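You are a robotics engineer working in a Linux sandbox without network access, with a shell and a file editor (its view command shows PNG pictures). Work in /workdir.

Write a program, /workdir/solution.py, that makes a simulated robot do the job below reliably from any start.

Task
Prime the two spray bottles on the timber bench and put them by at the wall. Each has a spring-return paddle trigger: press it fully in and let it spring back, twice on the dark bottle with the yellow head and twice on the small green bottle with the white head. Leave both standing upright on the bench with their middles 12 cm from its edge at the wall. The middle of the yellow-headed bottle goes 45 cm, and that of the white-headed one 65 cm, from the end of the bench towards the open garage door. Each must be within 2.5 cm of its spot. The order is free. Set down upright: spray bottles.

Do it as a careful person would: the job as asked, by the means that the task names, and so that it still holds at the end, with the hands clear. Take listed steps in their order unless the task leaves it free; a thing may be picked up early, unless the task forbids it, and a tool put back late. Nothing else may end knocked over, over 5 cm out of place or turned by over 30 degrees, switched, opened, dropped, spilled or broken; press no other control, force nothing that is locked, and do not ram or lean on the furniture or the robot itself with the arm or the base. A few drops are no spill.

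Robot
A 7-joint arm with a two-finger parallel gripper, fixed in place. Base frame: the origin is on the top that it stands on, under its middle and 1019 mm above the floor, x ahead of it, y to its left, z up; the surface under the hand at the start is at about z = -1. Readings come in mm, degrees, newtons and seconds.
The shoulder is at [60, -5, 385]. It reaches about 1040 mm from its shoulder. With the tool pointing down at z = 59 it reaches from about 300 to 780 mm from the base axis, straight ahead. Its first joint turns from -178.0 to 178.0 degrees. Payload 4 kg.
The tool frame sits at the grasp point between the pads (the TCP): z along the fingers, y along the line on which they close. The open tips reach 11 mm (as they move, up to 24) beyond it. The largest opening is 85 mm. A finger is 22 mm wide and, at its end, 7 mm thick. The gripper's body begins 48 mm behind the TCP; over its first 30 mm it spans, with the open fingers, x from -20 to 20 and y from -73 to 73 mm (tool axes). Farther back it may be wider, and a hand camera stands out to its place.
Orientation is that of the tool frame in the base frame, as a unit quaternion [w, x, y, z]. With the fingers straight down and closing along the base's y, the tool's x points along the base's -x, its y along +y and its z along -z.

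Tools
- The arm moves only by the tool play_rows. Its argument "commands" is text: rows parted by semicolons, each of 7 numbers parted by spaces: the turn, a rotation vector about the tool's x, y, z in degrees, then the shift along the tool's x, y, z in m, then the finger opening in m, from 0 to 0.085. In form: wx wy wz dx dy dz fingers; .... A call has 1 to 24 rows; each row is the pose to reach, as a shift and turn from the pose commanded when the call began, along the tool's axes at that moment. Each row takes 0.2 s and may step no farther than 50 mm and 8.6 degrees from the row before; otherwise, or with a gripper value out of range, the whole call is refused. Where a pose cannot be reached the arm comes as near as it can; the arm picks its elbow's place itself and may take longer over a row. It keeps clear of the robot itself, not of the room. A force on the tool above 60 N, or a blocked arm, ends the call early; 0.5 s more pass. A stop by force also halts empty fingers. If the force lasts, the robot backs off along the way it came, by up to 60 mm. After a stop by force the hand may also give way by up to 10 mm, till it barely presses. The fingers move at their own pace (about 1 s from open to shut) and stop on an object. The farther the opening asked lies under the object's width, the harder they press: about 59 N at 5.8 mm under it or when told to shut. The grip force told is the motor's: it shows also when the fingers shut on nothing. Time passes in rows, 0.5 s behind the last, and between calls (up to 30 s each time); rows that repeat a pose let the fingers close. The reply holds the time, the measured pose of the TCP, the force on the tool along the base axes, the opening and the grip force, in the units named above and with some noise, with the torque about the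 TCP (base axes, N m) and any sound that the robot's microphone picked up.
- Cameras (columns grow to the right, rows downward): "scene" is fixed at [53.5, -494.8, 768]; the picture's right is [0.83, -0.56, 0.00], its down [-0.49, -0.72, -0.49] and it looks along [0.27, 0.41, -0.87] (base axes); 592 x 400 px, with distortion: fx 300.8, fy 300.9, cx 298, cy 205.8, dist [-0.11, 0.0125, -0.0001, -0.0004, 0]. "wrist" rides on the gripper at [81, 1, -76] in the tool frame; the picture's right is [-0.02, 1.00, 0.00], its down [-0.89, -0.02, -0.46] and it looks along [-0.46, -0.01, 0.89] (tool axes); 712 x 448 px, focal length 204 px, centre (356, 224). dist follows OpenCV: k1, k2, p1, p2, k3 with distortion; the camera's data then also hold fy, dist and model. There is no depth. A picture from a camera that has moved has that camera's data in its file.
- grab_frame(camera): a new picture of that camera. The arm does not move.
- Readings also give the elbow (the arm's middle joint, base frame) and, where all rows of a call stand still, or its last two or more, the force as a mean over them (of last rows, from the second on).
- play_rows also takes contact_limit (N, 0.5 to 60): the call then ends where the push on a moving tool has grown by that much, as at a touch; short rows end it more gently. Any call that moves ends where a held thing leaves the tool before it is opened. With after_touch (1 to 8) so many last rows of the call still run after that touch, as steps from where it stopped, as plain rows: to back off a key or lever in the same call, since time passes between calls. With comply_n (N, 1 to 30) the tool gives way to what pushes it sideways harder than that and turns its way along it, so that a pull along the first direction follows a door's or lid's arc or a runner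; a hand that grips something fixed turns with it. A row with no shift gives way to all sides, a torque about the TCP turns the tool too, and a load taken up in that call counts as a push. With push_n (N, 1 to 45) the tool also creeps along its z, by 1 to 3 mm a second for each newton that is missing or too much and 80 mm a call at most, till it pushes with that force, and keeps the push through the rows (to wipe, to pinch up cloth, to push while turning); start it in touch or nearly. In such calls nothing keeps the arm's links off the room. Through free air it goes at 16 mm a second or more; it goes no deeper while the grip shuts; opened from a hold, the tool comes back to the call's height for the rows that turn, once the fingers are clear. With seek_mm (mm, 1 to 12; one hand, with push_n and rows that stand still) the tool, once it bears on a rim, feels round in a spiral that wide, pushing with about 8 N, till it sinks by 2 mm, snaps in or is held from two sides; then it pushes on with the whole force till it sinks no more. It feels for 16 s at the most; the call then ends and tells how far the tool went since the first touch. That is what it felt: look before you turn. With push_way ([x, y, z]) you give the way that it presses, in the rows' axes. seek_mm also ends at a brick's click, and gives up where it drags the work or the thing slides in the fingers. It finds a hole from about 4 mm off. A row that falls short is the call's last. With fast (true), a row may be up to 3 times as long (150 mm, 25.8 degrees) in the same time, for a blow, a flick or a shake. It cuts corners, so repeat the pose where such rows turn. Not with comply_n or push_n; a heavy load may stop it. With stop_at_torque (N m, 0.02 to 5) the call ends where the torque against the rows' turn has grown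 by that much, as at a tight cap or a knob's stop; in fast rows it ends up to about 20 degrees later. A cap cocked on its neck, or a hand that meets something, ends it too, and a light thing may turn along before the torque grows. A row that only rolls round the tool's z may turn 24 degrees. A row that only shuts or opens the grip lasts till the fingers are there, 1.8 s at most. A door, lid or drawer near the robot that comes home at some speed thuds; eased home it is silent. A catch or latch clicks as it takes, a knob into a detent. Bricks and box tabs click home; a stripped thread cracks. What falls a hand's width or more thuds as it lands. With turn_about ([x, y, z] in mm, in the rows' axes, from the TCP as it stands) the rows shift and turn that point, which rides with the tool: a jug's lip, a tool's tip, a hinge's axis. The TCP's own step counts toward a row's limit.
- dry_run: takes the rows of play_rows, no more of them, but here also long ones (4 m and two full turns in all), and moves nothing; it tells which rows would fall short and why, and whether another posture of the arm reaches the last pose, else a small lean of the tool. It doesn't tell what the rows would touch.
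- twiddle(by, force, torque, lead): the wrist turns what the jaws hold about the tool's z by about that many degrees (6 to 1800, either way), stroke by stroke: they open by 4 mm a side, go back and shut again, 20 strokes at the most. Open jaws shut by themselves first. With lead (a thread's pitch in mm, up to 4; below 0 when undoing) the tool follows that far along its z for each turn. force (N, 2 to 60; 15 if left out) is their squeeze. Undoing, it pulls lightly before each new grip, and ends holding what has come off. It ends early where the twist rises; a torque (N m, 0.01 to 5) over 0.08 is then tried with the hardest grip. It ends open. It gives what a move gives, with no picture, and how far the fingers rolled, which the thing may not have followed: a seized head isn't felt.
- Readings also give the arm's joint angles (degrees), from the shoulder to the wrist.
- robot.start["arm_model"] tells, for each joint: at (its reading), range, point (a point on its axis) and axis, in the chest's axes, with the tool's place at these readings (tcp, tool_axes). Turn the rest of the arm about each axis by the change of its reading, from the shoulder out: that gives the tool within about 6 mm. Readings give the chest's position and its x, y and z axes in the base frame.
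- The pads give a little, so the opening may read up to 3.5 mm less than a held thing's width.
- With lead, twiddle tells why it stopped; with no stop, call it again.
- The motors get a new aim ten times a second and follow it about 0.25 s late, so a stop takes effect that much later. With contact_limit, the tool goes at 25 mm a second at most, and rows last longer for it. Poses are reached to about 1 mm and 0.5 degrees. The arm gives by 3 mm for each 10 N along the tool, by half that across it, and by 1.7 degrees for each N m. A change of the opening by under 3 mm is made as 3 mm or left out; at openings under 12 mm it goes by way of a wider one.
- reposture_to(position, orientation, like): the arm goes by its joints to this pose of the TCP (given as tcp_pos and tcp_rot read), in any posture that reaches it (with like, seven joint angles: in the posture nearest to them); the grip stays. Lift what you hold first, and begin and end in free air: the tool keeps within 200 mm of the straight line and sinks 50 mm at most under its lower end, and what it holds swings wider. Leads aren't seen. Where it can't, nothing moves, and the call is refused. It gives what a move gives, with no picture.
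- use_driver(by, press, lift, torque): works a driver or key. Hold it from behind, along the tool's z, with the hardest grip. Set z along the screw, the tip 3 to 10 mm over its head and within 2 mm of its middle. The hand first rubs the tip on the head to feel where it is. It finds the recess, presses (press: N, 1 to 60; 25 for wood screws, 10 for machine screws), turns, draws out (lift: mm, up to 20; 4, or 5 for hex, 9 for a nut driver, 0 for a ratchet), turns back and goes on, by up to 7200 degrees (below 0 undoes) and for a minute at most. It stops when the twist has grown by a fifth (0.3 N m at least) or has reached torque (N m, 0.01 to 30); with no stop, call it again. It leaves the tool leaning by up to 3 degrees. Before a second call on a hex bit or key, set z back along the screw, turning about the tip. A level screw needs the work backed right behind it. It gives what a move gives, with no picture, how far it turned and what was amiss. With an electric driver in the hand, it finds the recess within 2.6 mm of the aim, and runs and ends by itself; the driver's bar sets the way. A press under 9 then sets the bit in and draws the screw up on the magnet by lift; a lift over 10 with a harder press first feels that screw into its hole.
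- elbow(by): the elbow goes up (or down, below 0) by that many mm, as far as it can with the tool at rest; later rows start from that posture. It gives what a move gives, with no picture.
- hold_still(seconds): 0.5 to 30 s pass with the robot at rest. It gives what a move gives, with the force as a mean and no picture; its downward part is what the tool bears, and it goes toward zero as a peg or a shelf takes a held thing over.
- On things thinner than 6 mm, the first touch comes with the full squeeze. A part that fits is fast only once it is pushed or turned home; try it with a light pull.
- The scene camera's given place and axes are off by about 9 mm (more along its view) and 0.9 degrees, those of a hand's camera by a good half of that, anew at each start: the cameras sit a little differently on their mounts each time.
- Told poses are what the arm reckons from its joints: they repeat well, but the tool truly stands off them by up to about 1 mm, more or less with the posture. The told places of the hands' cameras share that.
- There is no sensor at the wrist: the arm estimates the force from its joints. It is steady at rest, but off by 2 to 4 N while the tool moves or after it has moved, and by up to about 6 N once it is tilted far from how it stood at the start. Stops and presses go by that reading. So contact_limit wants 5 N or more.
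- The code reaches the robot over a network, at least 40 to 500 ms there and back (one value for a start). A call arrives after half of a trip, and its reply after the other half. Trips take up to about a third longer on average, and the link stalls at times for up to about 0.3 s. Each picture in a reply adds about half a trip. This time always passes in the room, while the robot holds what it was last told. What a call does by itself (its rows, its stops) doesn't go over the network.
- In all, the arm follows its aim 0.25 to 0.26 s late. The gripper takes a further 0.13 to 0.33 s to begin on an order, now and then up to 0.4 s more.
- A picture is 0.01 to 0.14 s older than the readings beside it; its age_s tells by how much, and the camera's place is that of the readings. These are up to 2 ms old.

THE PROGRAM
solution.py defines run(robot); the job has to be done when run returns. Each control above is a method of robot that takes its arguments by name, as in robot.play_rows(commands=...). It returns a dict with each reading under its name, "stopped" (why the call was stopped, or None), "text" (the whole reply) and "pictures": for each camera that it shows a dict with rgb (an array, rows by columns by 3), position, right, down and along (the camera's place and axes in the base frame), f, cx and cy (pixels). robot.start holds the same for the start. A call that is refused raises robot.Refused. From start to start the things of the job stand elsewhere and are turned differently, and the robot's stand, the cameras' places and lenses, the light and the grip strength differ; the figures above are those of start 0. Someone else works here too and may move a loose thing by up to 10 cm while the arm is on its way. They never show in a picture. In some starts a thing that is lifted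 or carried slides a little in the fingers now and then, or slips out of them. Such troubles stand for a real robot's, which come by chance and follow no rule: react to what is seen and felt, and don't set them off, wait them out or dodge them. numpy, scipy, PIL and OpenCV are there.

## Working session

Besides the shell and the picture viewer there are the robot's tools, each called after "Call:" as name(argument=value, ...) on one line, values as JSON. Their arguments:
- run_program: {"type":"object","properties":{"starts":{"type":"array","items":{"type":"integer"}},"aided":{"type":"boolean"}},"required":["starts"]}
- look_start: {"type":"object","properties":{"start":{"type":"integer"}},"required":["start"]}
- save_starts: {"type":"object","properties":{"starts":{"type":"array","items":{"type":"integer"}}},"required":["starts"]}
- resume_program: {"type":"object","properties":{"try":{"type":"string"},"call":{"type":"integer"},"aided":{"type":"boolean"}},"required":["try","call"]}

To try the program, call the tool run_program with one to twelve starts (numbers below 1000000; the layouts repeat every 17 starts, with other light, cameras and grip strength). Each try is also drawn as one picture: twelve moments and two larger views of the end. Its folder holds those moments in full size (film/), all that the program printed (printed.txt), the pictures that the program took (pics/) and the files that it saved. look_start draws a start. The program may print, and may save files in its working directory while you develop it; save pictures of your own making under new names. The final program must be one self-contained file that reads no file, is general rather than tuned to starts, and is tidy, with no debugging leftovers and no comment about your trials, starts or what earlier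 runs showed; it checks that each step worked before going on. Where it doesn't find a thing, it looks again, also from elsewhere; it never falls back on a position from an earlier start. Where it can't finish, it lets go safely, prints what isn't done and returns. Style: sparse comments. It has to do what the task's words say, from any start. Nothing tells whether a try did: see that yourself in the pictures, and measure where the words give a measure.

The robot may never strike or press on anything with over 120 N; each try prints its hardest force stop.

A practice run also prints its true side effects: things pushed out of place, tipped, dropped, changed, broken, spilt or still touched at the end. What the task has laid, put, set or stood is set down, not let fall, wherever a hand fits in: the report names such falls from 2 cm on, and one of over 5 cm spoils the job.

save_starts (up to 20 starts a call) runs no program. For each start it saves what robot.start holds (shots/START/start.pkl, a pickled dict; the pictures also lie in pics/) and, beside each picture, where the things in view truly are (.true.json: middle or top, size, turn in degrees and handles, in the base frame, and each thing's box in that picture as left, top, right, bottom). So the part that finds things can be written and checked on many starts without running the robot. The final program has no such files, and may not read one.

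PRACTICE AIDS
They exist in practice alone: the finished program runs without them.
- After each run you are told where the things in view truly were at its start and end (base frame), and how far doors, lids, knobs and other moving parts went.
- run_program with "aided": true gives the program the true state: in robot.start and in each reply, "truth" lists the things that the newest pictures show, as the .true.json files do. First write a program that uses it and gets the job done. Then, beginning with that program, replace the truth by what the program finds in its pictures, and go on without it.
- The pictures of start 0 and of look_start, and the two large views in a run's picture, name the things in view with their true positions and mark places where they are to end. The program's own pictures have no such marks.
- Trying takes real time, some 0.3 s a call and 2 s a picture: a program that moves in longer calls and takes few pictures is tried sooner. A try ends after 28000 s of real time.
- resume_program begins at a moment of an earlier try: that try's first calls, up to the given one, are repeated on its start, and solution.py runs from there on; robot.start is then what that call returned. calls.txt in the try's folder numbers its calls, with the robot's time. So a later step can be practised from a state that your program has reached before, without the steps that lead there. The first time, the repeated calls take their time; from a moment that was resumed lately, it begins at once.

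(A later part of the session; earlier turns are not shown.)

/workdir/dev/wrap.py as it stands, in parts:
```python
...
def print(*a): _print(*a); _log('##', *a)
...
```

View /workdir/runs/037_start218/film.png

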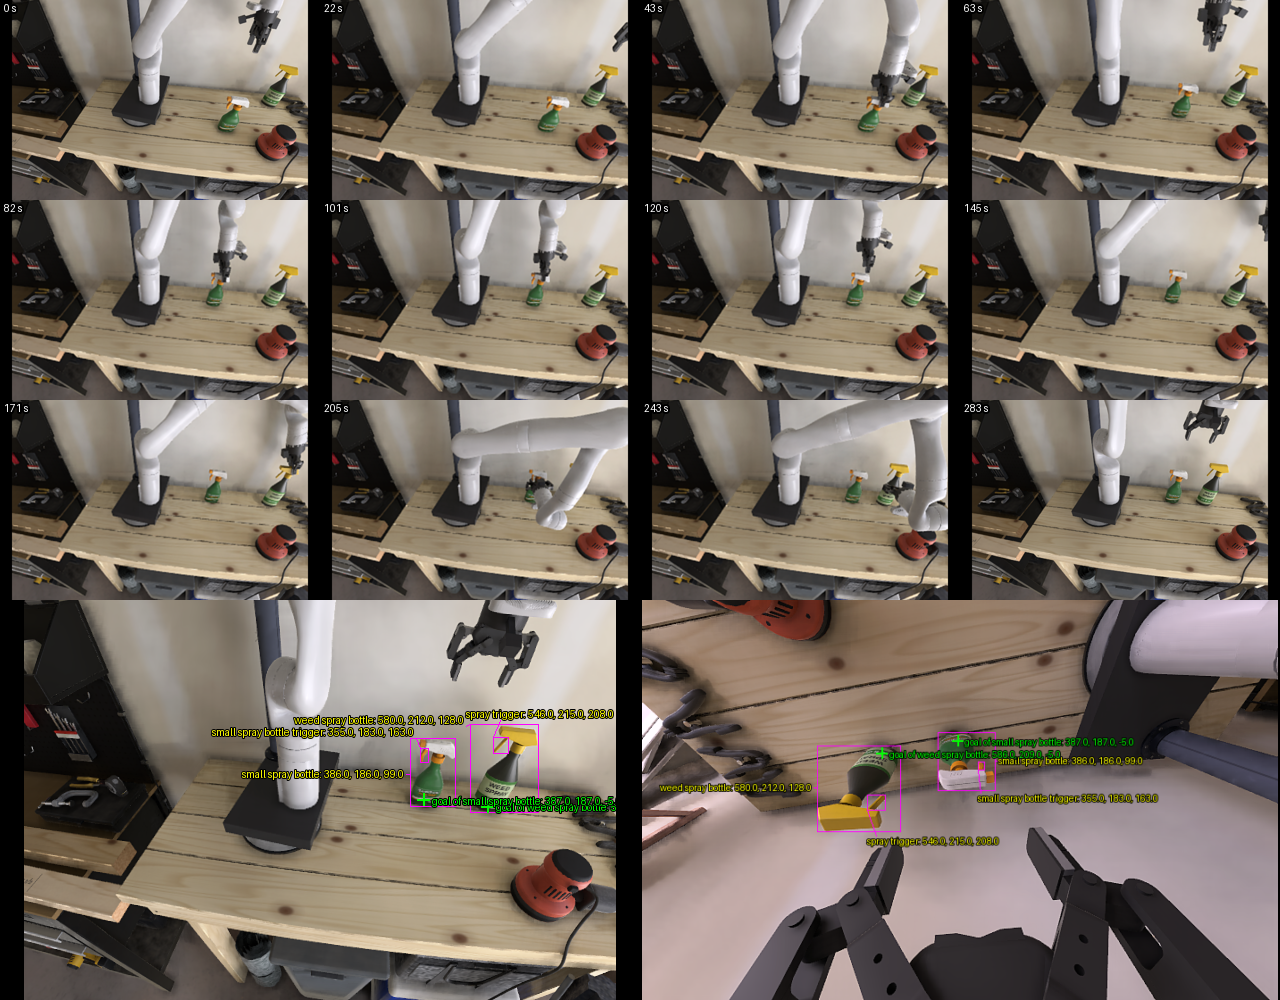

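Call:
run_program(starts=[222,223,224,225,226,5001,5002,5003,5004,5005,5006,5007])

```text
start 222: the program ran to its end; ended at 207 s after 130 calls; force stops 0; side effects: none; picture: runs/038_start222/film.png
truly, at the start (base frame, mm): spray trigger middle [689.0, 107.0, 205.0], turned to -0.0 degrees (shut 0.0, open 24.0); small spray bottle trigger middle [508.0, 68.0, 191.0], turned to -0.0 degrees (shut 0.0, open 20.0); weed spray bottle middle [719.0, 98.0, 127.0], turned -17.0 degrees; timber bench top top [424.0, 51.0, -4.0], turned -1.0 degrees; small spray bottle middle [539.0, 67.0, 118.0], turned -1.0 degrees; sander switch middle [696.0, -139.0, 116.0], slid to 0.0 (shut 0.0, open 12.0); orbital sander middle [757.0, -99.0, 74.0], turned -9.0 degrees; sander pad middle [709.0, -91.0, 3.0], turned to 0.0 degrees (shut 0.0, open 360.0)
truly, at the end (base frame, mm): spray trigger middle [634.0, 213.0, 205.0], turned to -0.0 degrees (shut 0.0, open 24.0); small spray bottle trigger middle [438.0, 208.0, 191.0], turned to -0.0 degrees (shut 0.0, open 20.0); weed spray bottle middle [665.0, 206.0, 127.0], turned -13.0 degrees; timber bench top top [424.0, 51.0, -4.0], turned -1.0 degrees; small spray bottle middle [469.0, 207.0, 118.0], turned -1.0 degrees
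truly, parts that move: spray trigger turns from 0 (shut) to 24 (open) degrees: -0 at the start, -0 to 24 on the way, -0 at the end; small spray bottle trigger turns from 0 (shut) to 20 (open) degrees: -0 at the start, -0 to 20 on the way, -0 at the end; sander switch slides from 0 (shut) to 12 (open) mm: 0 at the start, 0 to 0 on the way, 0 at the end; sander pad turns from 0 (shut) to 360 (open) degrees: 0 at the start, 0 to 0 on the way, 0 at the end
Done: the white-headed bottle had 2 of 2 strokes and stands 4 mm from its spot.
Done: the yellow-headed bottle had 2 of 2 strokes and stands 1 mm from its spot.

start 223: the program ran to its end; ended at 192 s after 134 calls; force stops 0; side effects: none; picture: runs/038_start223/film.png
truly, at the start (base frame, mm): spray trigger middle [752.0, 82.0, 201.0], turned to -0.0 degrees (shut 0.0, open 24.0); small spray bottle trigger middle [500.0, -91.0, 172.0], turned to -0.0 degrees (shut 0.0, open 20.0); weed spray bottle middle [784.0, 82.0, 123.0], turned 0.0 degrees; timber bench top top [420.0, 30.0, -7.0], turned 1.0 degrees; small spray bottle middle [530.0, -91.0, 105.0], turned 1.0 degrees; orbital sander middle [757.0, -113.0, 71.0], turned -7.0 degrees; sander pad middle [709.0, -107.0, -1.0], turned to 0.0 degrees (shut 0.0, open 360.0)
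truly, at the end (base frame, mm): spray trigger middle [629.0, 195.0, 201.0], turned to -0.0 degrees (shut 0.0, open 24.0); small spray bottle trigger middle [429.0, 188.0, 172.0], turned to -0.0 degrees (shut 0.0, open 20.0); weed spray bottle middle [662.0, 194.0, 123.0], turned -3.0 degrees; timber bench top top [420.0, 30.0, -7.0], turned 1.0 degrees; small spray bottle middle [459.0, 187.0, 105.0], turned -1.0 degrees
truly, parts that move: spray trigger turns from 0 (shut) to 24 (open) degrees: -0 at the start, -0 to 24 on the way, -0 at the end; small spray bottle trigger turns from 0 (shut) to 20 (open) degrees: -0 at the start, -0 to 20 on the way, -0 at the end; sander pad turns from 0 (shut) to 360 (open) degrees: 0 at the start, 0 to 0 on the way, 0 at the end; sander switch slides from 0 (shut) to 12 (open) mm: 0 at the start, 0 to 0 on the way, 0 at the end
Done: the white-headed bottle had 2 of 2 strokes and stands 2 mm from its spot.
Done: the yellow-headed bottle had 2 of 2 strokes and stands 4 mm from its spot.

start 224: the program ran to its end; ended at 191 s after 129 calls; force stops 0; side effects: none; picture: runs/038_start224/film.png
truly, at the start (base frame, mm): spray trigger middle [764.0, 197.0, 215.0], turned to -0.0 degrees (shut 0.0, open 24.0); small spray bottle trigger middle [545.0, 72.0, 176.0], turned to -0.0 degrees (shut 0.0, open 20.0); weed spray bottle middle [796.0, 189.0, 131.0], turned -13.0 degrees; timber bench top top [404.0, 80.0, -9.0], turned 7.0 degrees; small spray bottle middle [576.0, 76.0, 107.0], turned 7.0 degrees; sander switch middle [698.0, -75.0, 111.0], slid to 0.0 (shut 0.0, open 12.0); orbital sander middle [753.0, -27.0, 69.0], turned -1.0 degrees; sander pad middle [705.0, -26.0, -2.0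], turned to 0.0 degrees (shut 0.0, open 360.0)
truly, at the end (base frame, mm): spray trigger middle [595.0, 276.0, 215.0], turned to -0.0 degrees (shut 0.0, open 24.0); small spray bottle trigger middle [398.0, 246.0, 176.0], turned to -0.0 degrees (shut 0.0, open 20.0); weed spray bottle middle [628.0, 270.0, 131.0], turned -10.0 degrees; timber bench top top [404.0, 80.0, -9.0], turned 7.0 degrees; small spray bottle middle [428.0, 248.0, 107.0], turned 5.0 degrees
truly, parts that move: spray trigger turns from 0 (shut) to 24 (open) degrees: -0 at the start, -0 to 24 on the way, -0 at the end; small spray bottle trigger turns from 0 (shut) to 20 (open) degrees: -0 at the start, -0 to 20 on the way, -0 at the end; sander switch slides from 0 (shut) to 12 (open) mm: 0 at the start, 0 to 0 on the way, 0 at the end; sander pad turns from 0 (shut) to 360 (open) degrees: 0 at the start, 0 to 0 on the way, 0 at the end
Done: the white-headed bottle had 2 of 2 strokes and stands 3 mm from its spot.
Done: the yellow-headed bottle had 2 of 2 strokes and stands 2 mm from its spot.

start 225: the program ran to its end; ended at 200 s after 135 calls; force stops 0; side effects: none; picture: runs/038_start225/film.png
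truly, at the start (base frame, mm): spray trigger middle [683.0, 126.0, 206.0], turned to -0.0 degrees (shut 0.0, open 24.0); small spray bottle trigger middle [524.0, 41.0, 176.0], turned to -0.0 degrees (shut 0.0, open 20.0); weed spray bottle middle [712.0, 111.0, 127.0], turned -26.0 degrees; timber bench top top [368.0, 33.0, -4.0], turned 0.0 degrees; small spray bottle middle [557.0, 41.0, 108.0], turned 0.0 degrees; sander switch middle [642.0, -155.0, 116.0], slid to 0.0 (shut 0.0, open 12.0); orbital sander middle [703.0, -114.0, 74.0], turned -8.0 degrees; sander pad middle [655.0, -107.0, 2.0], turned to 0.0 degrees (shut 0.0, open 360.0)
truly, at the end (base frame, mm): spray trigger middle [584.0, 202.0, 206.0], turned to -0.0 degrees (shut 0.0, open 24.0); small spray bottle trigger middle [377.0, 195.0, 176.0], turned to -0.0 degrees (shut 0.0, open 20.0); weed spray bottle middle [615.0, 194.0, 127.0], turned -14.0 degrees; timber bench top top [368.0, 33.0, -4.0], turned 0.0 degrees; small spray bottle middle [410.0, 194.0, 108.0], turned -1.0 degrees
truly, parts that move: spray trigger turns from 0 (shut) to 24 (open) degrees: -0 at the start, -0 to 24 on the way, -0 at the end; small spray bottle trigger turns from 0 (shut) to 20 (open) degrees: -0 at the start, -0 to 20 on the way, -0 at the end; sander switch slides from 0 (shut) to 12 (open) mm: 0 at the start, 0 to 0 on the way, 0 at the end; sander pad turns from 0 (shut) to 360 (open) degrees: 0 at the start, 0 to 0 on the way, 0 at the end
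Done: the white-headed bottle had 2 of 2 strokes and stands 1 mm from its spot.
Done: the yellow-headed bottle had 2 of 2 strokes and stands 5 mm from its spot.

start 226: the program ran to its end; ended at 223 s after 134 calls; force stops 0; side effects: none; picture: runs/038_start226/film.png
truly, at the start (base frame, mm): spray trigger middle [744.0, 60.0, 218.0], turned to -0.0 degrees (shut 0.0, open 24.0); small spray bottle trigger middle [431.0, -96.0, 164.0], turned to -0.0 degrees (shut 0.0, open 20.0); weed spray bottle middle [775.0, 51.0, 134.0], turned -16.0 degrees; timber bench top top [421.0, 25.0, -6.0], turned -6.0 degrees; small spray bottle middle [463.0, -99.0, 100.0], turned -6.0 degrees; sander switch middle [675.0, -189.0, 114.0], slid to 0.0 (shut 0.0, open 12.0); orbital sander middle [740.0, -154.0, 72.0], turned -14.0 degrees
truly, at the end (base frame, mm): spray trigger middle [643.0, 170.0, 218.0], turned to -0.0 degrees (shut 0.0, open 24.0); small spray bottle trigger middle [447.0, 181.0, 164.0], turned to -0.0 degrees (shut 0.0, open 20.0); weed spray bottle middle [674.0, 159.0, 134.0], turned -19.0 degrees; timber bench top top [421.0, 25.0, -6.0], turned -6.0 degrees; small spray bottle middle [479.0, 178.0, 100.0], turned -5.0 degrees
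truly, parts that move: spray trigger turns from 0 (shut) to 24 (open) degrees: -0 at the start, -0 to 24 on the way, -0 at the end; small spray bottle trigger turns from 0 (shut) to 20 (open) degrees: -0 at the start, -0 to 20 on the way, -0 at the end; sander switch slides from 0 (shut) to 12 (open) mm: 0 at the start, 0 to 0 on the way, 0 at the end; sander pad turns from 0 (shut) to 360 (open) degrees: 0 at the start, 0 to 0 on the way, 0 at the end
Done: the white-headed bottle had 2 of 2 strokes and stands 1 mm from its spot.
Done: the yellow-headed bottle had 2 of 2 strokes and stands 4 mm from its spot.

start 5001: the program ran to its end; ended at 213 s after 143 calls; force stops 0; side effects: none; picture: runs/038_start5001/film.png
truly, at the start (base frame, mm): 
truly, at the end (base frame, mm): spray trigger middle [598.0, 278.0, 215.0], turned to -0.0 degrees (shut 0.0, open 24.0); small spray bottle trigger middle [395.0, 240.0, 176.0], turned to -0.0 degrees (shut 0.0, open 20.0); weed spray bottle middle [631.0, 274.0, 131.0], turned -7.0 degrees; timber bench top top [404.0, 80.0, -9.0], turned 7.0 degrees; small spray bottle middle [425.0, 244.0, 107.0], turned 8.0 degrees
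truly, parts that move: spray trigger turns from 0 (shut) to 24 (open) degrees: -0 at the start, -0 to 24 on the way, -0 at the end; small spray bottle trigger turns from 0 (shut) to 20 (open) degrees: -0 at the start, -0 to 20 on the way, -0 at the end; sander switch slides from 0 (shut) to 12 (open) mm: 0 at the start, 0 to 0 on the way, 0 at the end; sander pad turns from 0 (shut) to 360 (open) degrees: 0 at the start, 0 to 0 on the way, 0 at the end
Done: the white-headed bottle had 2 of 2 strokes and stands 4 mm from its spot.
Done: the yellow-headed bottle had 2 of 2 strokes and stands 5 mm from its spot.

start 5002: the program ran to its end; ended at 180 s after 125 calls; force stops 0; side effects: none; picture: runs/038_start5002/film.png
truly, at the start (base frame, mm): spray trigger middle [683.0, 126.0, 206.0], turned to -0.0 degrees (shut 0.0, open 24.0); small spray bottle trigger middle [524.0, 41.0, 176.0], turned to -0.0 degrees (shut 0.0, open 20.0); weed spray bottle middle [712.0, 111.0, 127.0], turned -26.0 degrees; timber bench top top [368.0, 33.0, -4.0], turned 0.0 degrees; small spray bottle middle [557.0, 41.0, 108.0], turned 0.0 degrees
truly, at the end (base frame, mm): spray trigger middle [580.0, 199.0, 206.0], turned to -0.0 degrees (shut 0.0, open 24.0); small spray bottle trigger middle [375.0, 191.0, 176.0], turned to -0.0 degrees (shut 0.0, open 20.0); weed spray bottle middle [611.0, 191.0, 127.0], turned -13.0 degrees; timber bench top top [368.0, 33.0, -4.0], turned 0.0 degrees; small spray bottle middle [408.0, 191.0, 108.0], turned 0.0 degrees
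truly, parts that move: spray trigger turns from 0 (shut) to 24 (open) degrees: -0 at the start, -0 to 24 on the way, -0 at the end; small spray bottle trigger turns from 0 (shut) to 20 (open) degrees: -0 at the start, -0 to 20 on the way, -0 at the end; sander switch slides from 0 (shut) to 12 (open) mm: 0 at the start, 0 to 0 on the way, 0 at the end; sander pad turns from 0 (shut) to 360 (open) degrees: 0 at the start, 0 to 0 on the way, 0 at the end
Done: the white-headed bottle had 2 of 2 strokes and stands 2 mm from its spot.
Done: the yellow-headed bottle had 2 of 2 strokes and stands 3 mm from its spot.

start 5003: the program ran to its end; ended at 234 s after 142 calls; force stops 0; side effects: none; picture: runs/038_start5003/film.png
truly, at the start (base frame, mm): spray trigger middle [744.0, 60.0, 218.0], turned to -0.0 degrees (shut 0.0, open 24.0); small spray bottle trigger middle [431.0, -96.0, 164.0], turned to -0.0 degrees (shut 0.0, open 20.0); weed spray bottle middle [775.0, 51.0, 134.0], turned -16.0 degrees; timber bench top top [421.0, 25.0, -6.0], turned -6.0 degrees; small spray bottle middle [463.0, -99.0, 100.0], turned -6.0 degrees; sander switch middle [675.0, -189.0, 114.0], slid to 0.0 (shut 0.0, open 12.0); orbital sander middle [740.0, -154.0, 72.0], turned -14.0 degrees; sander pad middle [693.0, -142.0, 1.0], turned to 0.0 degrees (shut 0.0, open 360.0)
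truly, at the end (base frame, mm): spray trigger middle [645.0, 170.0, 218.0], turned to -0.0 degrees (shut 0.0, open 24.0); small spray bottle trigger middle [446.0, 183.0, 164.0], turned to -0.0 degrees (shut 0.0, open 20.0); weed spray bottle middle [676.0, 160.0, 134.0], turned -18.0 degrees; timber bench top top [421.0, 25.0, -6.0], turned -6.0 degrees; small spray bottle middle [478.0, 180.0, 100.0], turned -5.0 degrees
truly, parts that move: spray trigger turns from 0 (shut) to 24 (open) degrees: -0 at the start, -0 to 24 on the way, -0 at the end; small spray bottle trigger turns from 0 (shut) to 20 (open) degrees: -0 at the start, -0 to 20 on the way, -0 at the end; sander switch slides from 0 (shut) to 12 (open) mm: 0 at the start, 0 to 0 on the way, 0 at the end; sander pad turns from 0 (shut) to 360 (open) degrees: 0 at the start, 0 to 0 on the way, 0 at the end
Done: the white-headed bottle had 2 of 2 strokes and stands 1 mm from its spot.
Done: the yellow-headed bottle had 2 of 2 strokes and stands 3 mm from its spot.

start 5004: the program ran to its end; ended at 182 s after 129 calls; force stops 0; side effects: none; picture: runs/038_start5004/film.png
truly, at the start (base frame, mm): spray trigger middle [744.0, 134.0, 212.0], turned to -0.0 degrees (shut 0.0, open 24.0); small spray bottle trigger middle [402.0, -13.0, 170.0], turned to -0.0 degrees (shut 0.0, open 20.0); weed spray bottle middle [774.0, 124.0, 129.0], turned -18.0 degrees; timber bench top top [354.0, 42.0, -8.0], turned -4.0 degrees; small spray bottle middle [433.0, -15.0, 103.0], turned -4.0 degrees
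truly, at the end (base frame, mm): spray trigger middle [581.0, 196.0, 212.0], turned to -0.0 degrees (shut 0.0, open 24.0); small spray bottle trigger middle [378.0, 202.0, 170.0], turned to -0.0 degrees (shut 0.0, open 20.0); weed spray bottle middle [611.0, 186.0, 129.0], turned -17.0 degrees; timber bench top top [354.0, 42.0, -8.0], turned -4.0 degrees; small spray bottle middle [409.0, 199.0, 103.0], turned -5.0 degrees
truly, parts that move: spray trigger turns from 0 (shut) to 24 (open) degrees: -0 at the start, -0 to 24 on the way, -0 at the end; small spray bottle trigger turns from 0 (shut) to 20 (open) degrees: -0 at the start, -0 to 20 on the way, -0 at the end; sander switch slides from 0 (shut) to 12 (open) mm: 0 at the start, 0 to 0 on the way, 0 at the end; sander pad turns from 0 (shut) to 360 (open) degrees: 0 at the start, 0 to 0 on the way, 0 at the end
Setback: the yellow-headed bottle slipped.
Done: the white-headed bottle had 2 of 2 strokes and stands 1 mm from its spot.
Done: the yellow-headed bottle had 2 of 2 strokes and stands 3 mm from its spot.

start 5005: the program ran to its end; ended at 272 s after 148 calls; force stops 0; side effects: none; picture: runs/038_start5005/film.png
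truly, at the start (base frame, mm): spray trigger middle [648.0, 131.0, 211.0], turned to -0.0 degrees (shut 0.0, open 24.0); small spray bottle trigger middle [463.0, -68.0, 188.0], turned to -0.0 degrees (shut 0.0, open 20.0); weed spray bottle middle [682.0, 133.0, 130.0], turned 2.0 degrees; timber bench top top [333.0, 65.0, -5.0], turned 3.0 degrees; small spray bottle middle [494.0, -67.0, 115.0], turned 3.0 degrees; sander switch middle [616.0, -108.0, 115.0], slid to 0.0 (shut 0.0, open 12.0); orbital sander middle [675.0, -64.0, 73.0], turned -5.0 degrees; sander pad middle [627.0, -60.0, 1.0], turned to 0.0 degrees (shut 0.0, open 360.0)
truly, at the end (base frame, mm): spray trigger middle [529.0, 237.0, 211.0], turned to -0.0 degrees (shut 0.0, open 24.0); small spray bottle trigger middle [328.0, 222.0, 188.0], turned to -0.0 degrees (shut 0.0, open 20.0); weed spray bottle middle [563.0, 238.0, 130.0], turned 0.0 degrees; timber bench top top [333.0, 65.0, -5.0], turned 3.0 degrees; small spray bottle middle [359.0, 224.0, 115.0], turned 5.0 degrees
truly, parts that move: spray trigger turns from 0 (shut) to 24 (open) degrees: -0 at the start, -0 to 24 on the way, -0 at the end; small spray bottle trigger turns from 0 (shut) to 20 (open) degrees: -0 at the start, -0 to 20 on the way, -0 at the end; sander switch slides from 0 (shut) to 12 (open) mm: 0 at the start, 0 to 0 on the way, 0 at the end; sander pad turns from 0 (shut) to 360 (open) degrees: 0 at the start, 0 to 0 on the way, 0 at the end
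Setback: the white-headed bottle slipped.
Done: the white-headed bottle had 2 of 2 strokes and stands 7 mm from its spot.
Done: the yellow-headed bottle had 2 of 2 strokes and stands 1 mm from its spot.

start 5006: the program ran to its end; ended at 328 s after 185 calls; force stops 0; side effects: none; picture: runs/038_start5006/film.png
truly, at the start (base frame, mm): spray trigger middle [802.0, 88.0, 212.0], turned to -0.0 degrees (shut 0.0, open 24.0); small spray bottle trigger middle [531.0, -7.0, 170.0], turned to -0.0 degrees (shut 0.0, open 20.0); weed spray bottle middle [831.0, 70.0, 132.0], turned -32.0 degrees; timber bench top top [415.0, 41.0, -3.0], turned 0.0 degrees; small spray bottle middle [562.0, -7.0, 105.0], turned 0.0 degrees; sander switch middle [688.0, -149.0, 117.0], slid to 0.0 (shut 0.0, open 12.0); orbital sander middle [749.0, -109.0, 75.0], turned -8.0 degrees; sander pad middle [701.0, -101.0, 4.0], turned to 0.0 degrees (shut 0.0, open 360.0)
truly, at the end (base frame, mm): spray trigger middle [622.0, 202.0, 212.0], turned to -0.0 degrees (shut 0.0, open 24.0); small spray bottle trigger middle [425.0, 190.0, 170.0], turned to -0.0 degrees (shut 0.0, open 20.0); weed spray bottle middle [655.0, 194.0, 132.0], turned -14.0 degrees; timber bench top top [415.0, 41.0, -3.0], turned 0.0 degrees; small spray bottle middle [456.0, 190.0, 105.0], turned 0.0 degrees; sander switch middle [688.0, -149.0, 117.0], slid to 0.0 (shut 0.0, open 12.0)
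truly, parts that move: spray trigger turns from 0 (shut) to 24 (open) degrees: -0 at the start, -0 to 24 on the way, -0 at the end; small spray bottle trigger turns from 0 (shut) to 20 (open) degrees: -0 at the start, -0 to 20 on the way, -0 at the end; sander switch slides from 0 (shut) to 12 (open) mm: 0 at the start, 0 to 0 on the way, 0 at the end; sander pad turns from 0 (shut) to 360 (open) degrees: 0 at the start, 0 to 0 on the way, 0 at the end
Setback: the white-headed bottle slipped.
Setback: the white-headed bottle slipped.
Setback: the white-headed bottle slipped.
Done: the white-headed bottle had 2 of 2 strokes and stands 4 mm from its spot.
Done: the yellow-headed bottle had 2 of 2 strokes and stands 2 mm from its spot.

start 5007: the program ran to its end; ended at 199 s after 127 calls; force stops 0; side effects: none; picture: runs/038_start5007/film.png
truly, at the start (base frame, mm): spray trigger middle [758.0, 146.0, 212.0], turned to -0.0 degrees (shut 0.0, open 24.0); small spray bottle trigger middle [493.0, -21.0, 176.0], turned to -0.0 degrees (shut 0.0, open 20.0); weed spray bottle middle [792.0, 148.0, 131.0], turned 4.0 degrees; timber bench top top [408.0, 51.0, -3.0], turned 6.0 degrees; small spray bottle middle [522.0, -18.0, 108.0], turned 6.0 degrees; sander switch middle [699.0, -109.0, 117.0], slid to 0.0 (shut 0.0, open 12.0); orbital sander middle [756.0, -62.0, 75.0], turned -2.0 degrees; sander pad middle [708.0, -60.0, 3.0], turned to 0.0 degrees (shut 0.0, open 360.0)
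truly, at the end (base frame, mm): spray trigger middle [601.0, 230.0, 212.0], turned to -0.0 degrees (shut 0.0, open 24.0); small spray bottle trigger middle [413.0, 212.0, 176.0], turned to -0.0 degrees (shut 0.0, open 20.0); weed spray bottle middle [635.0, 231.0, 131.0], turned 1.0 degrees; timber bench top top [408.0, 51.0, -3.0], turned 6.0 degrees; small spray bottle middle [442.0, 214.0, 108.0], turned 6.0 degrees
truly, parts that move: spray trigger turns from 0 (shut) to 24 (open) degrees: -0 at the start, -0 to 24 on the way, -0 at the end; small spray bottle trigger turns from 0 (shut) to 20 (open) degrees: -0 at the start, -0 to 20 on the way, -0 at the end; sander switch slides from 0 (shut) to 12 (open) mm: 0 at the start, 0 to 0 on the way, 0 at the end; sander pad turns from 0 (shut) to 360 (open) degrees: 0 at the start, 0 to 0 on the way, 0 at the end
Done: the white-headed bottle had 2 of 2 strokes and stands 4 mm from its spot.
Done: the yellow-headed bottle had 2 of 2 strokes and stands 4 mm from its spot.
```

```bash
cd /workdir && wc -l solution.py && python3 -c "import ast;ast.parse(open('solution.py').read());print('parses')" && grep -n -i -E "truth|open\(|imwrite|pickle|\.save\(|np\.load|debug|TODO" solution.py; echo ---; grep -n "#" solution.py | head -60; echo ---; ls runs | tail -30
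```

```text
1129 solution.py
parses
---
19:CELL = 5  # of the grids laid over the bench
55:# ---------------------------------------------------------------- pictures
161:# ---------------------------------------------------------------- bottles
163:REACHES = (12, 7, 4, 2.5, 2)  # how far from the outline each round of a fit looks for edges
200:    from_end: float     # its spot's distance from the bench's door end
201:    parts: dict         # name: (colour, corners of a convex piece)
202:    marks: tuple        # (colour, x, z) of inner points, for the coarse search
205:    pivot: tuple        # of the trigger
206:    swing: float        # the trigger's full turn
207:    press_at: tuple     # low on the trigger, for leverage
208:    back_at: tuple      # where the other finger backs the neck
344:    if view.origin[2] < bottle.head[2]:  # from below, the shaded bottle stands dark against the wall
430:# ---------------------------------------------------------------- bench
493:    wall = across[near[np.argmin(grey[near])]] + 2.5  # the darkest line lies just short of the edge
565:# ---------------------------------------------------------------- arm
626:            self.commanded = poses[-1]  # under load the arm stands off its command
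684:# ---------------------------------------------------------------- planning
777:        self.tcp = self.pose(self.relaxed)[0] - UP * 2  # for the open fingers, well under the head
803:# ---------------------------------------------------------------- job
807:# x, y, heading, pitch, camera below the fingers
812:# How far a fit may stray from its guess, in the order of a bottle's state
818:# Turns and lengthwise shifts of a coarse guess that are worth a fit
828:        self.touched = set()  # handled since they were last located
829:        self.checked = set()  # located since anything was last handled
837:    # ------------------------------------------------------------ looking
853:        # The half turn of the wrist has to go the way that leads away from its joint limit.
929:    # ------------------------------------------------------------ carrying
1005:    # ------------------------------------------------------------ priming
1044:            arm.work_fingers(steps[::-1].repeat(2), pinch.pose)  # slowly, or the spring would kick the bottle
1059:        for enough in (1.0, 0.93, 0.86):  # at the full squeeze, a small shortfall is measuring error
1086:    # ------------------------------------------------------------ sequence
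---
034_start203
034_start207
035_start207
036_start200
036_start203
036_start207
037_start210
037_start211
037_start212
037_start213
037_start214
037_start215
037_start216
037_start217
037_start218
037_start219
037_start220
037_start221
038_start222
038_start223
038_start224
038_start225
038_start226
038_start5001
038_start5002
038_start5003
038_start5004
038_start5005
038_start5006
038_start5007
```

```bash
cd /workdir && for d in runs/038_*; do echo "=== $d"; cat $d/printed.txt; ls $d | tr '\n' ' '; echo; done
```

```text
=== runs/038_start222
Done: the white-headed bottle had 2 of 2 strokes and stands 4 mm from its spot.
Done: the yellow-headed bottle had 2 of 2 strokes and stands 1 mm from its spot.
calls.txt film film.png pics printed.txt solution.py 
=== runs/038_start223
Done: the white-headed bottle had 2 of 2 strokes and stands 2 mm from its spot.
Done: the yellow-headed bottle had 2 of 2 strokes and stands 4 mm from its spot.
calls.txt film film.png pics printed.txt solution.py 
=== runs/038_start224
Done: the white-headed bottle had 2 of 2 strokes and stands 3 mm from its spot.
Done: the yellow-headed bottle had 2 of 2 strokes and stands 2 mm from its spot.
calls.txt film film.png pics printed.txt solution.py 
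=== runs/038_start225
Done: the white-headed bottle had 2 of 2 strokes and stands 1 mm from its spot.
Done: the yellow-headed bottle had 2 of 2 strokes and stands 5 mm from its spot.
calls.txt film film.png pics printed.txt solution.py 
=== runs/038_start226
Done: the white-headed bottle had 2 of 2 strokes and stands 1 mm from its spot.
Done: the yellow-headed bottle had 2 of 2 strokes and stands 4 mm from its spot.
calls.txt film film.png pics printed.txt solution.py 
=== runs/038_start5001
Done: the white-headed bottle had 2 of 2 strokes and stands 4 mm from its spot.
Done: the yellow-headed bottle had 2 of 2 strokes and stands 5 mm from its spot.
calls.txt film film.png pics printed.txt solution.py 
=== runs/038_start5002
Done: the white-headed bottle had 2 of 2 strokes and stands 2 mm from its spot.
Done: the yellow-headed bottle had 2 of 2 strokes and stands 3 mm from its spot.
calls.txt film film.png pics printed.txt solution.py 
=== runs/038_start5003
Done: the white-headed bottle had 2 of 2 strokes and stands 1 mm from its spot.
Done: the yellow-headed bottle had 2 of 2 strokes and stands 3 mm from its spot.
calls.txt film film.png pics printed.txt solution.py 
=== runs/038_start5004
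Setback: the yellow-headed bottle slipped.
Done: the white-headed bottle had 2 of 2 strokes and stands 1 mm from its spot.
Done: the yellow-headed bottle had 2 of 2 strokes and stands 3 mm from its spot.
calls.txt film film.png pics printed.txt solution.py 
=== runs/038_start5005
Setback: the white-headed bottle slipped.
Done: the white-headed bottle had 2 of 2 strokes and stands 7 mm from its spot.
Done: the yellow-headed bottle had 2 of 2 strokes and stands 1 mm from its spot.
calls.txt film film.png pics printed.txt solution.py 
=== runs/038_start5006
Setback: the white-headed bottle slipped.
Setback: the white-headed bottle slipped.
Setback: the white-headed bottle slipped.
Done: the white-headed bottle had 2 of 2 strokes and stands 4 mm from its spot.
Done: the yellow-headed bottle had 2 of 2 strokes and stands 2 mm from its spot.
calls.txt film film.png pics printed.txt solution.py 
=== runs/038_start5007
Done: the white-headed bottle had 2 of 2 strokes and stands 4 mm from its spot.
Done: the yellow-headed bottle had 2 of 2 strokes and stands 4 mm from its spot.
calls.txt film film.png pics printed.txt solution.py 
```

```bash
cd /workdir && md5sum solution.py runs/037_*/solution.py runs/038_*/solution.py | awk '{print $1}' | sort | uniq -c; grep -c "slipped" runs/037_*/printed.txt runs/038_*/printed.txt | grep -v ":0"; grep -h -v "^Done" runs/037_*/printed.txt runs/038_*/printed.txt | sort | uniq -c; sed -n 803,1129p solution.py
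```

```text
     25 2a46e6195915989974b24111c918dc97
runs/037_start210/printed.txt:1
runs/037_start216/printed.txt:1
runs/037_start218/printed.txt:3
runs/038_start5004/printed.txt:1
runs/038_start5005/printed.txt:1
runs/038_start5006/printed.txt:3
      9 Setback: the white-headed bottle slipped.
      1 Setback: the yellow-headed bottle is not where it was last seen.
      1 Setback: the yellow-headed bottle slipped.
# ---------------------------------------------------------------- job

STROKES = 2
HUB = np.array([520.0, 0.0, CRUISE])
# x, y, heading, pitch, camera below the fingers
SURVEY = ((420, 100, 0, 90, False), (540, -120, 0, 65, False), (780, -80, 0, 55, False),
          (760, 130, 0, 55, False), (660, 100, 90, 80, True), (440, 20, 90, 70, True))
SECOND_SURVEY = ((330, 60, 0, 100, False), (450, -170, 0, 85, False), (690, -180, 0, 70, False),
                 (830, 30, 0, 50, False), (600, 120, 0, 70, False), (560, -40, 90, 75, True))
# How far a fit may stray from its guess, in the order of a bottle's state
ANY_SIZE = (30, 30, 2, 20, 0, 0, 0.05, 0.06, 0)
STANDING = (15, 15, 0.5, 10, 0, 0, 0, 0, 0)
IN_HAND = (20, 10, 3, 3, 2, 5, 0, 0, 0)
IN_JAWS = (6, 4, 1, 3, 2, 3, 0, 0, 15)
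CONVINCING = 0.55
# Turns and lengthwise shifts of a coarse guess that are worth a fit
VARIATIONS = ((0, 0), (180, -22), (0, 22), (0, -22), (35, 0), (-35, 0))


class Job:
    def __init__(self, robot):
        self.arm = Arm(robot)
        self.bench = self.taken = None
        self.bottles, self.strokes = {}, dict.fromkeys(KINDS, 0)
        self.tries_left = dict.fromkeys(KINDS, 16)
        self.touched = set()  # handled since they were last located
        self.checked = set()  # located since anything was last handled

    def others(self, kind):
        return [bottle for bottle in self.bottles.values() if bottle.kind is not kind]

    def miss(self, kind):
        return np.linalg.norm((self.bottles[kind].middle - self.bench.spot(kind))[:2])

    # ------------------------------------------------------------ looking

    def tour(self, stations):
        views = []
        self.arm.rise()
        for x, y, *attitude in stations:
            self.arm.glide(np.array([x, y, CRUISE]), aim(*attitude))
            views.append(self.arm.look())
        return views

    def survey(self):
        """Calibrate the hand camera, then find the bench, the bottles and the clutter."""
        arm = self.arm
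        arm.rise()
        arm.glide(HUB)
        views = [arm.look()]
        # The half turn of the wrist has to go the way that leads away from its joint limit.
        arm.glide(HUB, aim(-90 * np.sign(arm.joints[6]), 90, True))
        views.append(arm.look())
        for stations in (SURVEY, SECOND_SURVEY):
            views += self.tour(stations)
            try:
                arm.mount, height = calibrate(views)
                self.bench = measure_bench(views, height)
            except Setback as why:
                print(f"Looking again: {why}.")
                continue
            if all([self.search(kind, views[-8:]) for kind in KINDS]):
                break
        if self.bench is None:
            raise Setback("the bench could not be measured")
        self.taken = clutter(self.bench, views, self.bottles.values())

    def search(self, kind, views):
        """Look for a standing bottle anywhere in the views; most of those that show it have to agree."""
        known, others, fits = self.bottles.get(kind), self.others(kind), []
        guesses = list(candidates(views, kind, self.bench.corner[2]))
        for (spin, shift), guess in itertools.product(VARIATIONS, guesses):
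            guess = guess.standing(guess.foot + level(guess.yaw) * shift, guess.yaw + spin)
            bottle, support = fit(views, guess, ANY_SIZE, others, (24, 18, *REACHES))
            agree = support > CONVINCING
            if agree.sum() >= max(2, 0.6 * np.isfinite(support).sum()):
                fits.append((support[agree].sum(), bottle, agree))
                if np.nanmean(support) > 0.72:
                    break
        if not fits:
            return False
        _, bottle, agree = max(fits, key=lambda entry: entry[0])
        same_size = known and abs(bottle.head[2] - known.head[2]) < 5
        if same_size:
            bottle = known.standing(bottle.foot * FLAT + UP * known.foot[2], bottle.yaw)
        views = list(itertools.compress(views, agree))
        self.bottles[kind] = fit(views, bottle, STANDING if same_size else ANY_SIZE, others)[0]
        return True

    def confirm(self, kind, views):
        """Add a new view and refit the bottle; returns how far it lay from where it was believed to be."""
        views.append(self.arm.look())
        before = self.bottles[kind]
        bottle, support = fit(views, before, STANDING, self.others(kind))
        if np.isnan(support[-1]) or np.nanmin(support) < CONVINCING - 0.1:
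            return np.inf
        self.bottles[kind] = bottle
        return np.linalg.norm(bottle.head - before.head) + 0.5 * abs(bottle.yaw - before.yaw)

    def expect(self, kind, views, within):
        if self.confirm(kind, views) > within:
            raise Setback(f"the {kind.name} is not where it was last seen")

    def locate(self, kind):
        """Find the bottle afresh: at its last place, then round that, then all over the bench."""
        self.touched.discard(kind)
        self.checked.add(kind)
        if kind in self.bottles:
            head = self.bottles[kind].head
            x, y, _ = head - self.bench.to_wall * max(70, 150 - self.bench.from_wall(head))
            x, views = np.clip(x, 330, 720), []
            for station in ((x, y, 90, 80, True), (x, y + 20, 0, np.interp(x, (400, 720), (90, 60)), False)):
                self.arm.rise()
                self.arm.glide(np.array([*station[:2], CRUISE]), aim(*station[2:]))
                moved = self.confirm(kind, views)
                if moved < 4:
                    return
            if self.search(kind, views + self.tour([(x - 30, y - 110, 45, 80, False)])):
                return
        for stations in (SURVEY, SECOND_SURVEY):
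            if self.search(kind, self.tour(stations)):
                return
        self.bottles.pop(kind, None)
        self.tries_left[kind] -= 7
        raise Setback(f"the {kind.name} was not found standing on the bench")

    # ------------------------------------------------------------ carrying

    def target(self, kind):
        """The bottle as it should stand: on its spot, its flat side about parallel to the wall."""
        bottle = self.bottles[kind]
        askew = wrap(bottle.yaw - self.bench.yaw, 180)
        yaw = bottle.yaw - askew + np.clip(askew, -12, 8)
        return bottle.standing((self.bench.spot(kind) - level(yaw) * MIDDLE_X) * FLAT + UP * bottle.foot[2], yaw)

    def spot_room(self, kind):
        return min((gap_to(other, footprint(self.target(kind))).min() for other in self.others(kind)), default=np.inf)

    def carry(self, kind):
        """Take the bottle by its head and stand it on its spot, or aside while the other bottle is on that."""
        arm, views, others, target = self.arm, [], self.others(kind), self.target(kind)
        if self.spot_room(kind) < 20:
            target = target.standing(target.foot - self.bench.to_wall * 170, target.yaw)
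        arm.raise_elbow()
        for grasp in grasps(self.bench, self.bottles[kind], target, others)[:20]:
            poses = carry_poses(self.bench, self.taken, self.bottles[kind], target, grasp, others)
            if arm.reaches([(overhead(grasp.tcp), grasp.axes), (grasp.tcp, grasp.axes)] + poses[-22:]):
                break
        else:
            raise Setback(f"no clear way to take the {kind.name} was found")
        offset = grasp.tcp - grip_point(self.bottles[kind])
        arm.order = grasp.opening
        arm.move(overhead(grasp.tcp), grasp.axes)
        arm.raise_elbow()
        self.expect(kind, views, within=10)
        arm.move(grasp.tcp + UP * 55, grasp.axes)
        self.expect(kind, views, within=6)
        grasp = replace(grasp, tcp=grip_point(self.bottles[kind]) + offset)
        try:
            arm.move(grasp.tcp, grasp.axes, step=10, contact_limit=9)
            self.expect(kind, [], within=7)
            self.haul(kind, grasp, poses)
        finally:
            self.set_down(kind, grasp)

    def haul(self, kind, grasp, poses):
        """Grip, lift and go through the poses in short legs, checking the hold after each."""
        arm, empty = self.arm, self.arm.force[2]
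        arm.grip(kind.head_width * self.bottles[kind].scale[0] - 7)
        if not arm.stalled():
            raise Setback(f"the fingers missed the {kind.name}")
        for pose in [(grasp.tcp + UP * LIFT, grasp.axes), *poses]:
            for leg in poses_between(arm.commanded, pose, 31):
                arm.move(*leg, step=10.5)
                if not (arm.stalled() and self.hangs(kind, empty - arm.force[2])):
                    raise Setback(f"the {kind.name} slipped")

    def under_hand(self, kind, clearance):
        arm, bottle = self.arm, self.bottles[kind]
        heading = np.degrees(np.arctan2(arm.axes[1, 1], arm.axes[0, 1])) + 90
        return bottle.standing(arm.tcp * FLAT + UP * (bottle.foot[2] + clearance),
                               bottle.yaw + wrap(heading - bottle.yaw, 180))

    def hangs(self, kind, weight):
        """Whether the gripped bottle is clear of the bench; a picture helps where the felt weight is small."""
        if weight > 4.5:
            return True
        views = [self.arm.look()]
        down, up = (fit(views, self.under_hand(kind, clearance), IN_HAND, reaches=REACHES[1:])[1][0]
                    for clearance in (0, LIFT))
        return up > down if abs(up - down) > 0.1 else weight > 2

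    def set_down(self, kind, grasp):
        """Lower the bottle until the bench bears it, let go and leave upwards."""
        arm = self.arm
        if arm.order < grasp.opening:
            if arm.stalled():
                arm.glide(arm.tcp * FLAT + UP * (grasp.tcp[2] - 2), step=2, contact_limit=6)
            self.bottles[kind] = self.under_hand(kind, 0)
            arm.grip(kind.head_width + 30)
        arm.rise()

    # ------------------------------------------------------------ priming

    def prime(self, kind):
        arm, views = self.arm, []
        pinch = Pinch(self.bench, self.bottles[kind])
        arm.order = WIDE
        arm.move(overhead(pinch.tcp - pinch.inward * 110), pinch.axes_overhead)
        self.expect(kind, views, within=10)
        try:
            for short, step in ((90, 30), (48, 15), (0, 10)):
                pinch = Pinch(self.bench, self.bottles[kind])
                arm.move(pinch.tcp - pinch.inward * short, pinch.axes, step)
                self.expect(kind, views, within=6)
            while self.strokes[kind] < STROKES:
                self.stroke(kind)
        finally:
            self.back_off(Pinch(self.bench, self.bottles[kind]))

    def trigger_share(self, kind, view, expected):
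        """How far in the view shows the trigger, from 0 to 1; NaN where it cannot tell."""
        bottle, best = self.bottles[kind], (CONVINCING, np.nan)
        for share in (expected, 0.5, 1 - expected):
            seen, support = fit([view], replace(bottle, state=np.r_[bottle.state[:8], share * kind.swing]), IN_JAWS)
            if support[0] > best[0] + 0.03:
                best = support[0], seen.trigger / kind.swing
        return best[1]

    def stroke(self, kind):
        """Press the trigger to its stop once and let it spring back."""
        arm, pinch, views = self.arm, Pinch(self.bench, self.bottles[kind]), []
        loose, late = pinch.relaxed + 9, pinch.pressed + 5
        steps = np.linspace(loose, late, int((loose - late) / 3.2) + 1)
        arm.move(pinch.tcp, pinch.axes, step=10)
        arm.grip(loose)
        try:
            arm.glide(*pinch.pose(loose), step=10)
            arm.work_fingers([*steps[1:], pinch.pressed - 5], pinch.pose)
            home = self.press_home(kind, pinch)
            self.strokes[kind] += home
            arm.work_fingers(steps[::-1].repeat(2), pinch.pose)  # slowly, or the spring would kick the bottle
            arm.glide(pinch.tcp, pinch.axes, step=10)
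            arm.grip(WIDE)
            self.expect(kind, views, within=13)
            if not home:
                raise Setback(f"the trigger of the {kind.name} did not reach its stop")
            if self.trigger_share(kind, views[0], 0.1) > 0.4:
                raise Setback(f"the trigger of the {kind.name} did not spring back")
        except (Setback, arm.robot.Refused):
            self.unhook(kind, pinch)
            raise

    def press_home(self, kind, pinch):
        """Squeeze harder until the fingers and the picture tell that the trigger is at its stop."""
        arm = self.arm
        for enough in (1.0, 0.93, 0.86):  # at the full squeeze, a small shortfall is measuring error
            if arm.squeeze < 2:
                raise Setback(f"the trigger of the {kind.name} slid off the finger")
            felt, seen = pinch.share(arm.opening), self.trigger_share(kind, arm.look(), 0.9)
            if arm.stalled() and (felt if np.isnan(seen) else (felt + 2 * seen) / 3) > enough:
                return True
            arm.grip(arm.order - 4)
        return False

    def unhook(self, kind, pinch):
        """Free a finger that may have got behind the trigger: sink first, then open slowly."""
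        arm, opening = self.arm, max(self.arm.order, 58)
        poses = poses_between(arm.commanded, pinch.under_trigger(opening), 8)
        arm.play(poses, np.linspace(arm.order, opening, len(poses)))
        arm.work_fingers(np.linspace(opening, WIDE, 9).repeat(2), pinch.under_trigger)
        self.confirm(kind, [])

    def back_off(self, pinch):
        """Leave the bottle under its head, which overhangs the fingers, and only then go up."""
        arm = self.arm
        short = (pinch.tcp - arm.tcp) @ pinch.inward
        if short < 20:
            arm.glide(arm.tcp + pinch.across * np.clip((pinch.tcp - arm.tcp) @ pinch.across, -8, 8), step=5)
        if short < 80:
            arm.glide(arm.tcp * FLAT + UP * pinch.tcp[2] - pinch.inward * (90 - max(short, 0)), step=12)
        arm.glide(overhead(arm.tcp - pinch.inward * 20), pinch.axes_overhead)

    # ------------------------------------------------------------ sequence

    def open_steps(self):
        """The steps that are still to do, the most urgent first."""
        kinds = [kind for kind in KINDS if self.tries_left[kind] > 0]
        yield from ((self.locate, kind) for kind in kinds if kind in self.touched or kind not in self.bottles)
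        astray = [kind for kind in kinds if self.miss(kind) > (11 if self.strokes[kind] else 8)]
        yield from ((self.carry, kind) for kind in sorted(astray, key=lambda kind: -min(self.spot_room(kind), 60)))
        yield from ((self.prime, kind) for kind in kinds if self.strokes[kind] < STROKES)
        yield from ((self.locate, kind) for kind in kinds if kind not in self.checked)

    def work(self):
        self.survey()
        for _ in range(100):
            step, kind = next(self.open_steps(), (None, None))
            if step is None:
                return
            if step != self.locate:
                self.touched.add(kind)
                self.checked.clear()
            try:
                self.arm.unflip()
                step(kind)
            except (Setback, self.arm.robot.Refused) as why:
                print(f"Setback: {why}.")
                self.tries_left[kind] -= 1

    def report(self):
        for kind in KINDS:
            if kind not in self.bottles:
                print(f"Not done: the {kind.name} was not found standing; {self.strokes[kind]} strokes given.")
                continue
            done = self.strokes[kind] == STROKES and self.miss(kind) < 25
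            print(f"{'Done' if done else 'Not done'}: the {kind.name} had {self.strokes[kind]} of {STROKES} strokes"
                  f" and stands {self.miss(kind):.0f} mm from its spot.")


def run(robot):
    job = Job(robot)
    try:
        job.work()
    except (Setback, robot.Refused) as why:
        print(f"Stopped: {why}.")
    job.report()
```

View /workdir/runs/038_start5006/film.png

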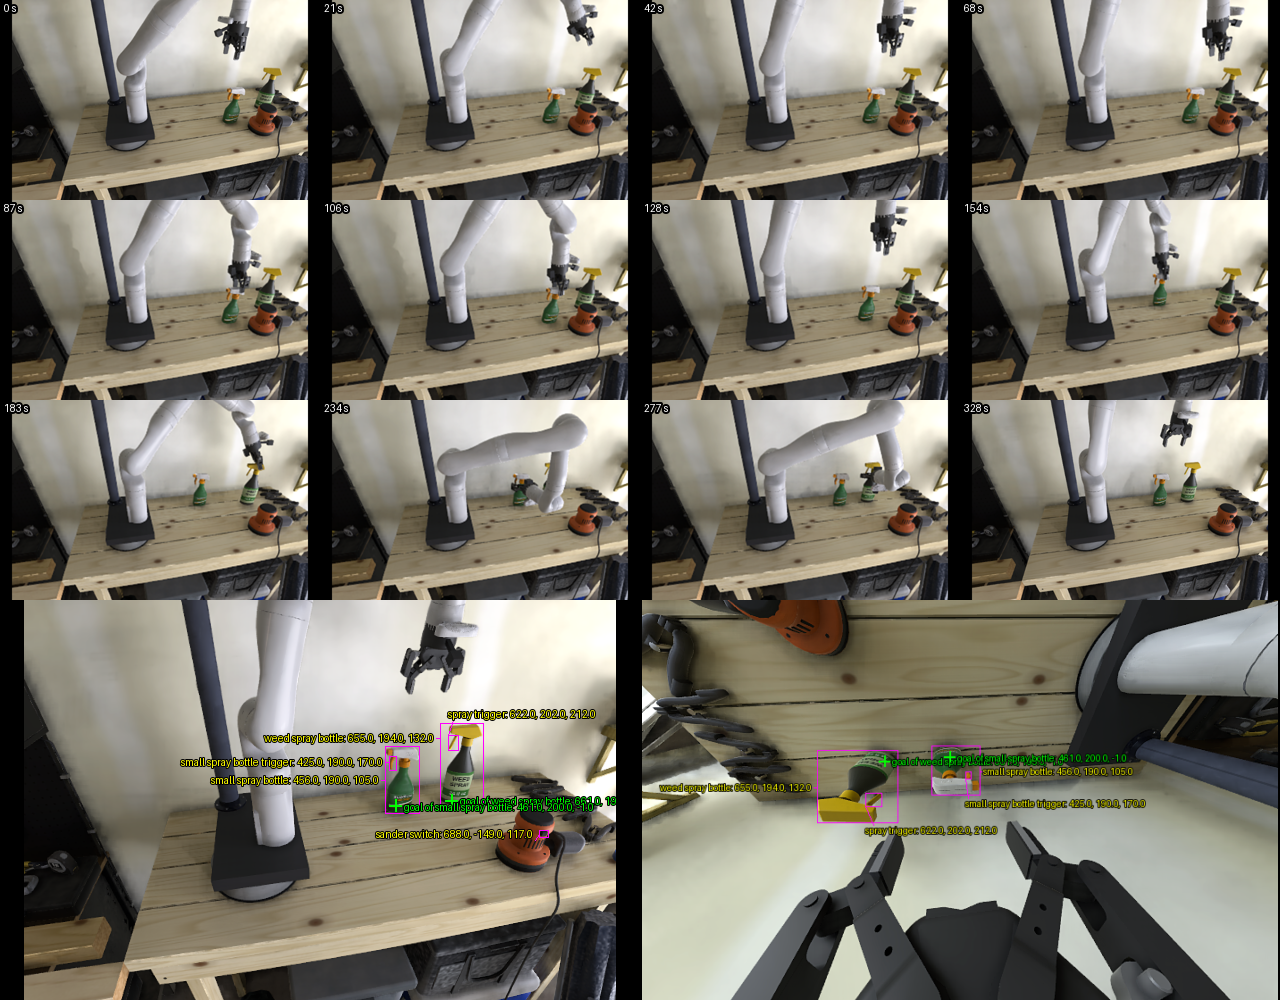

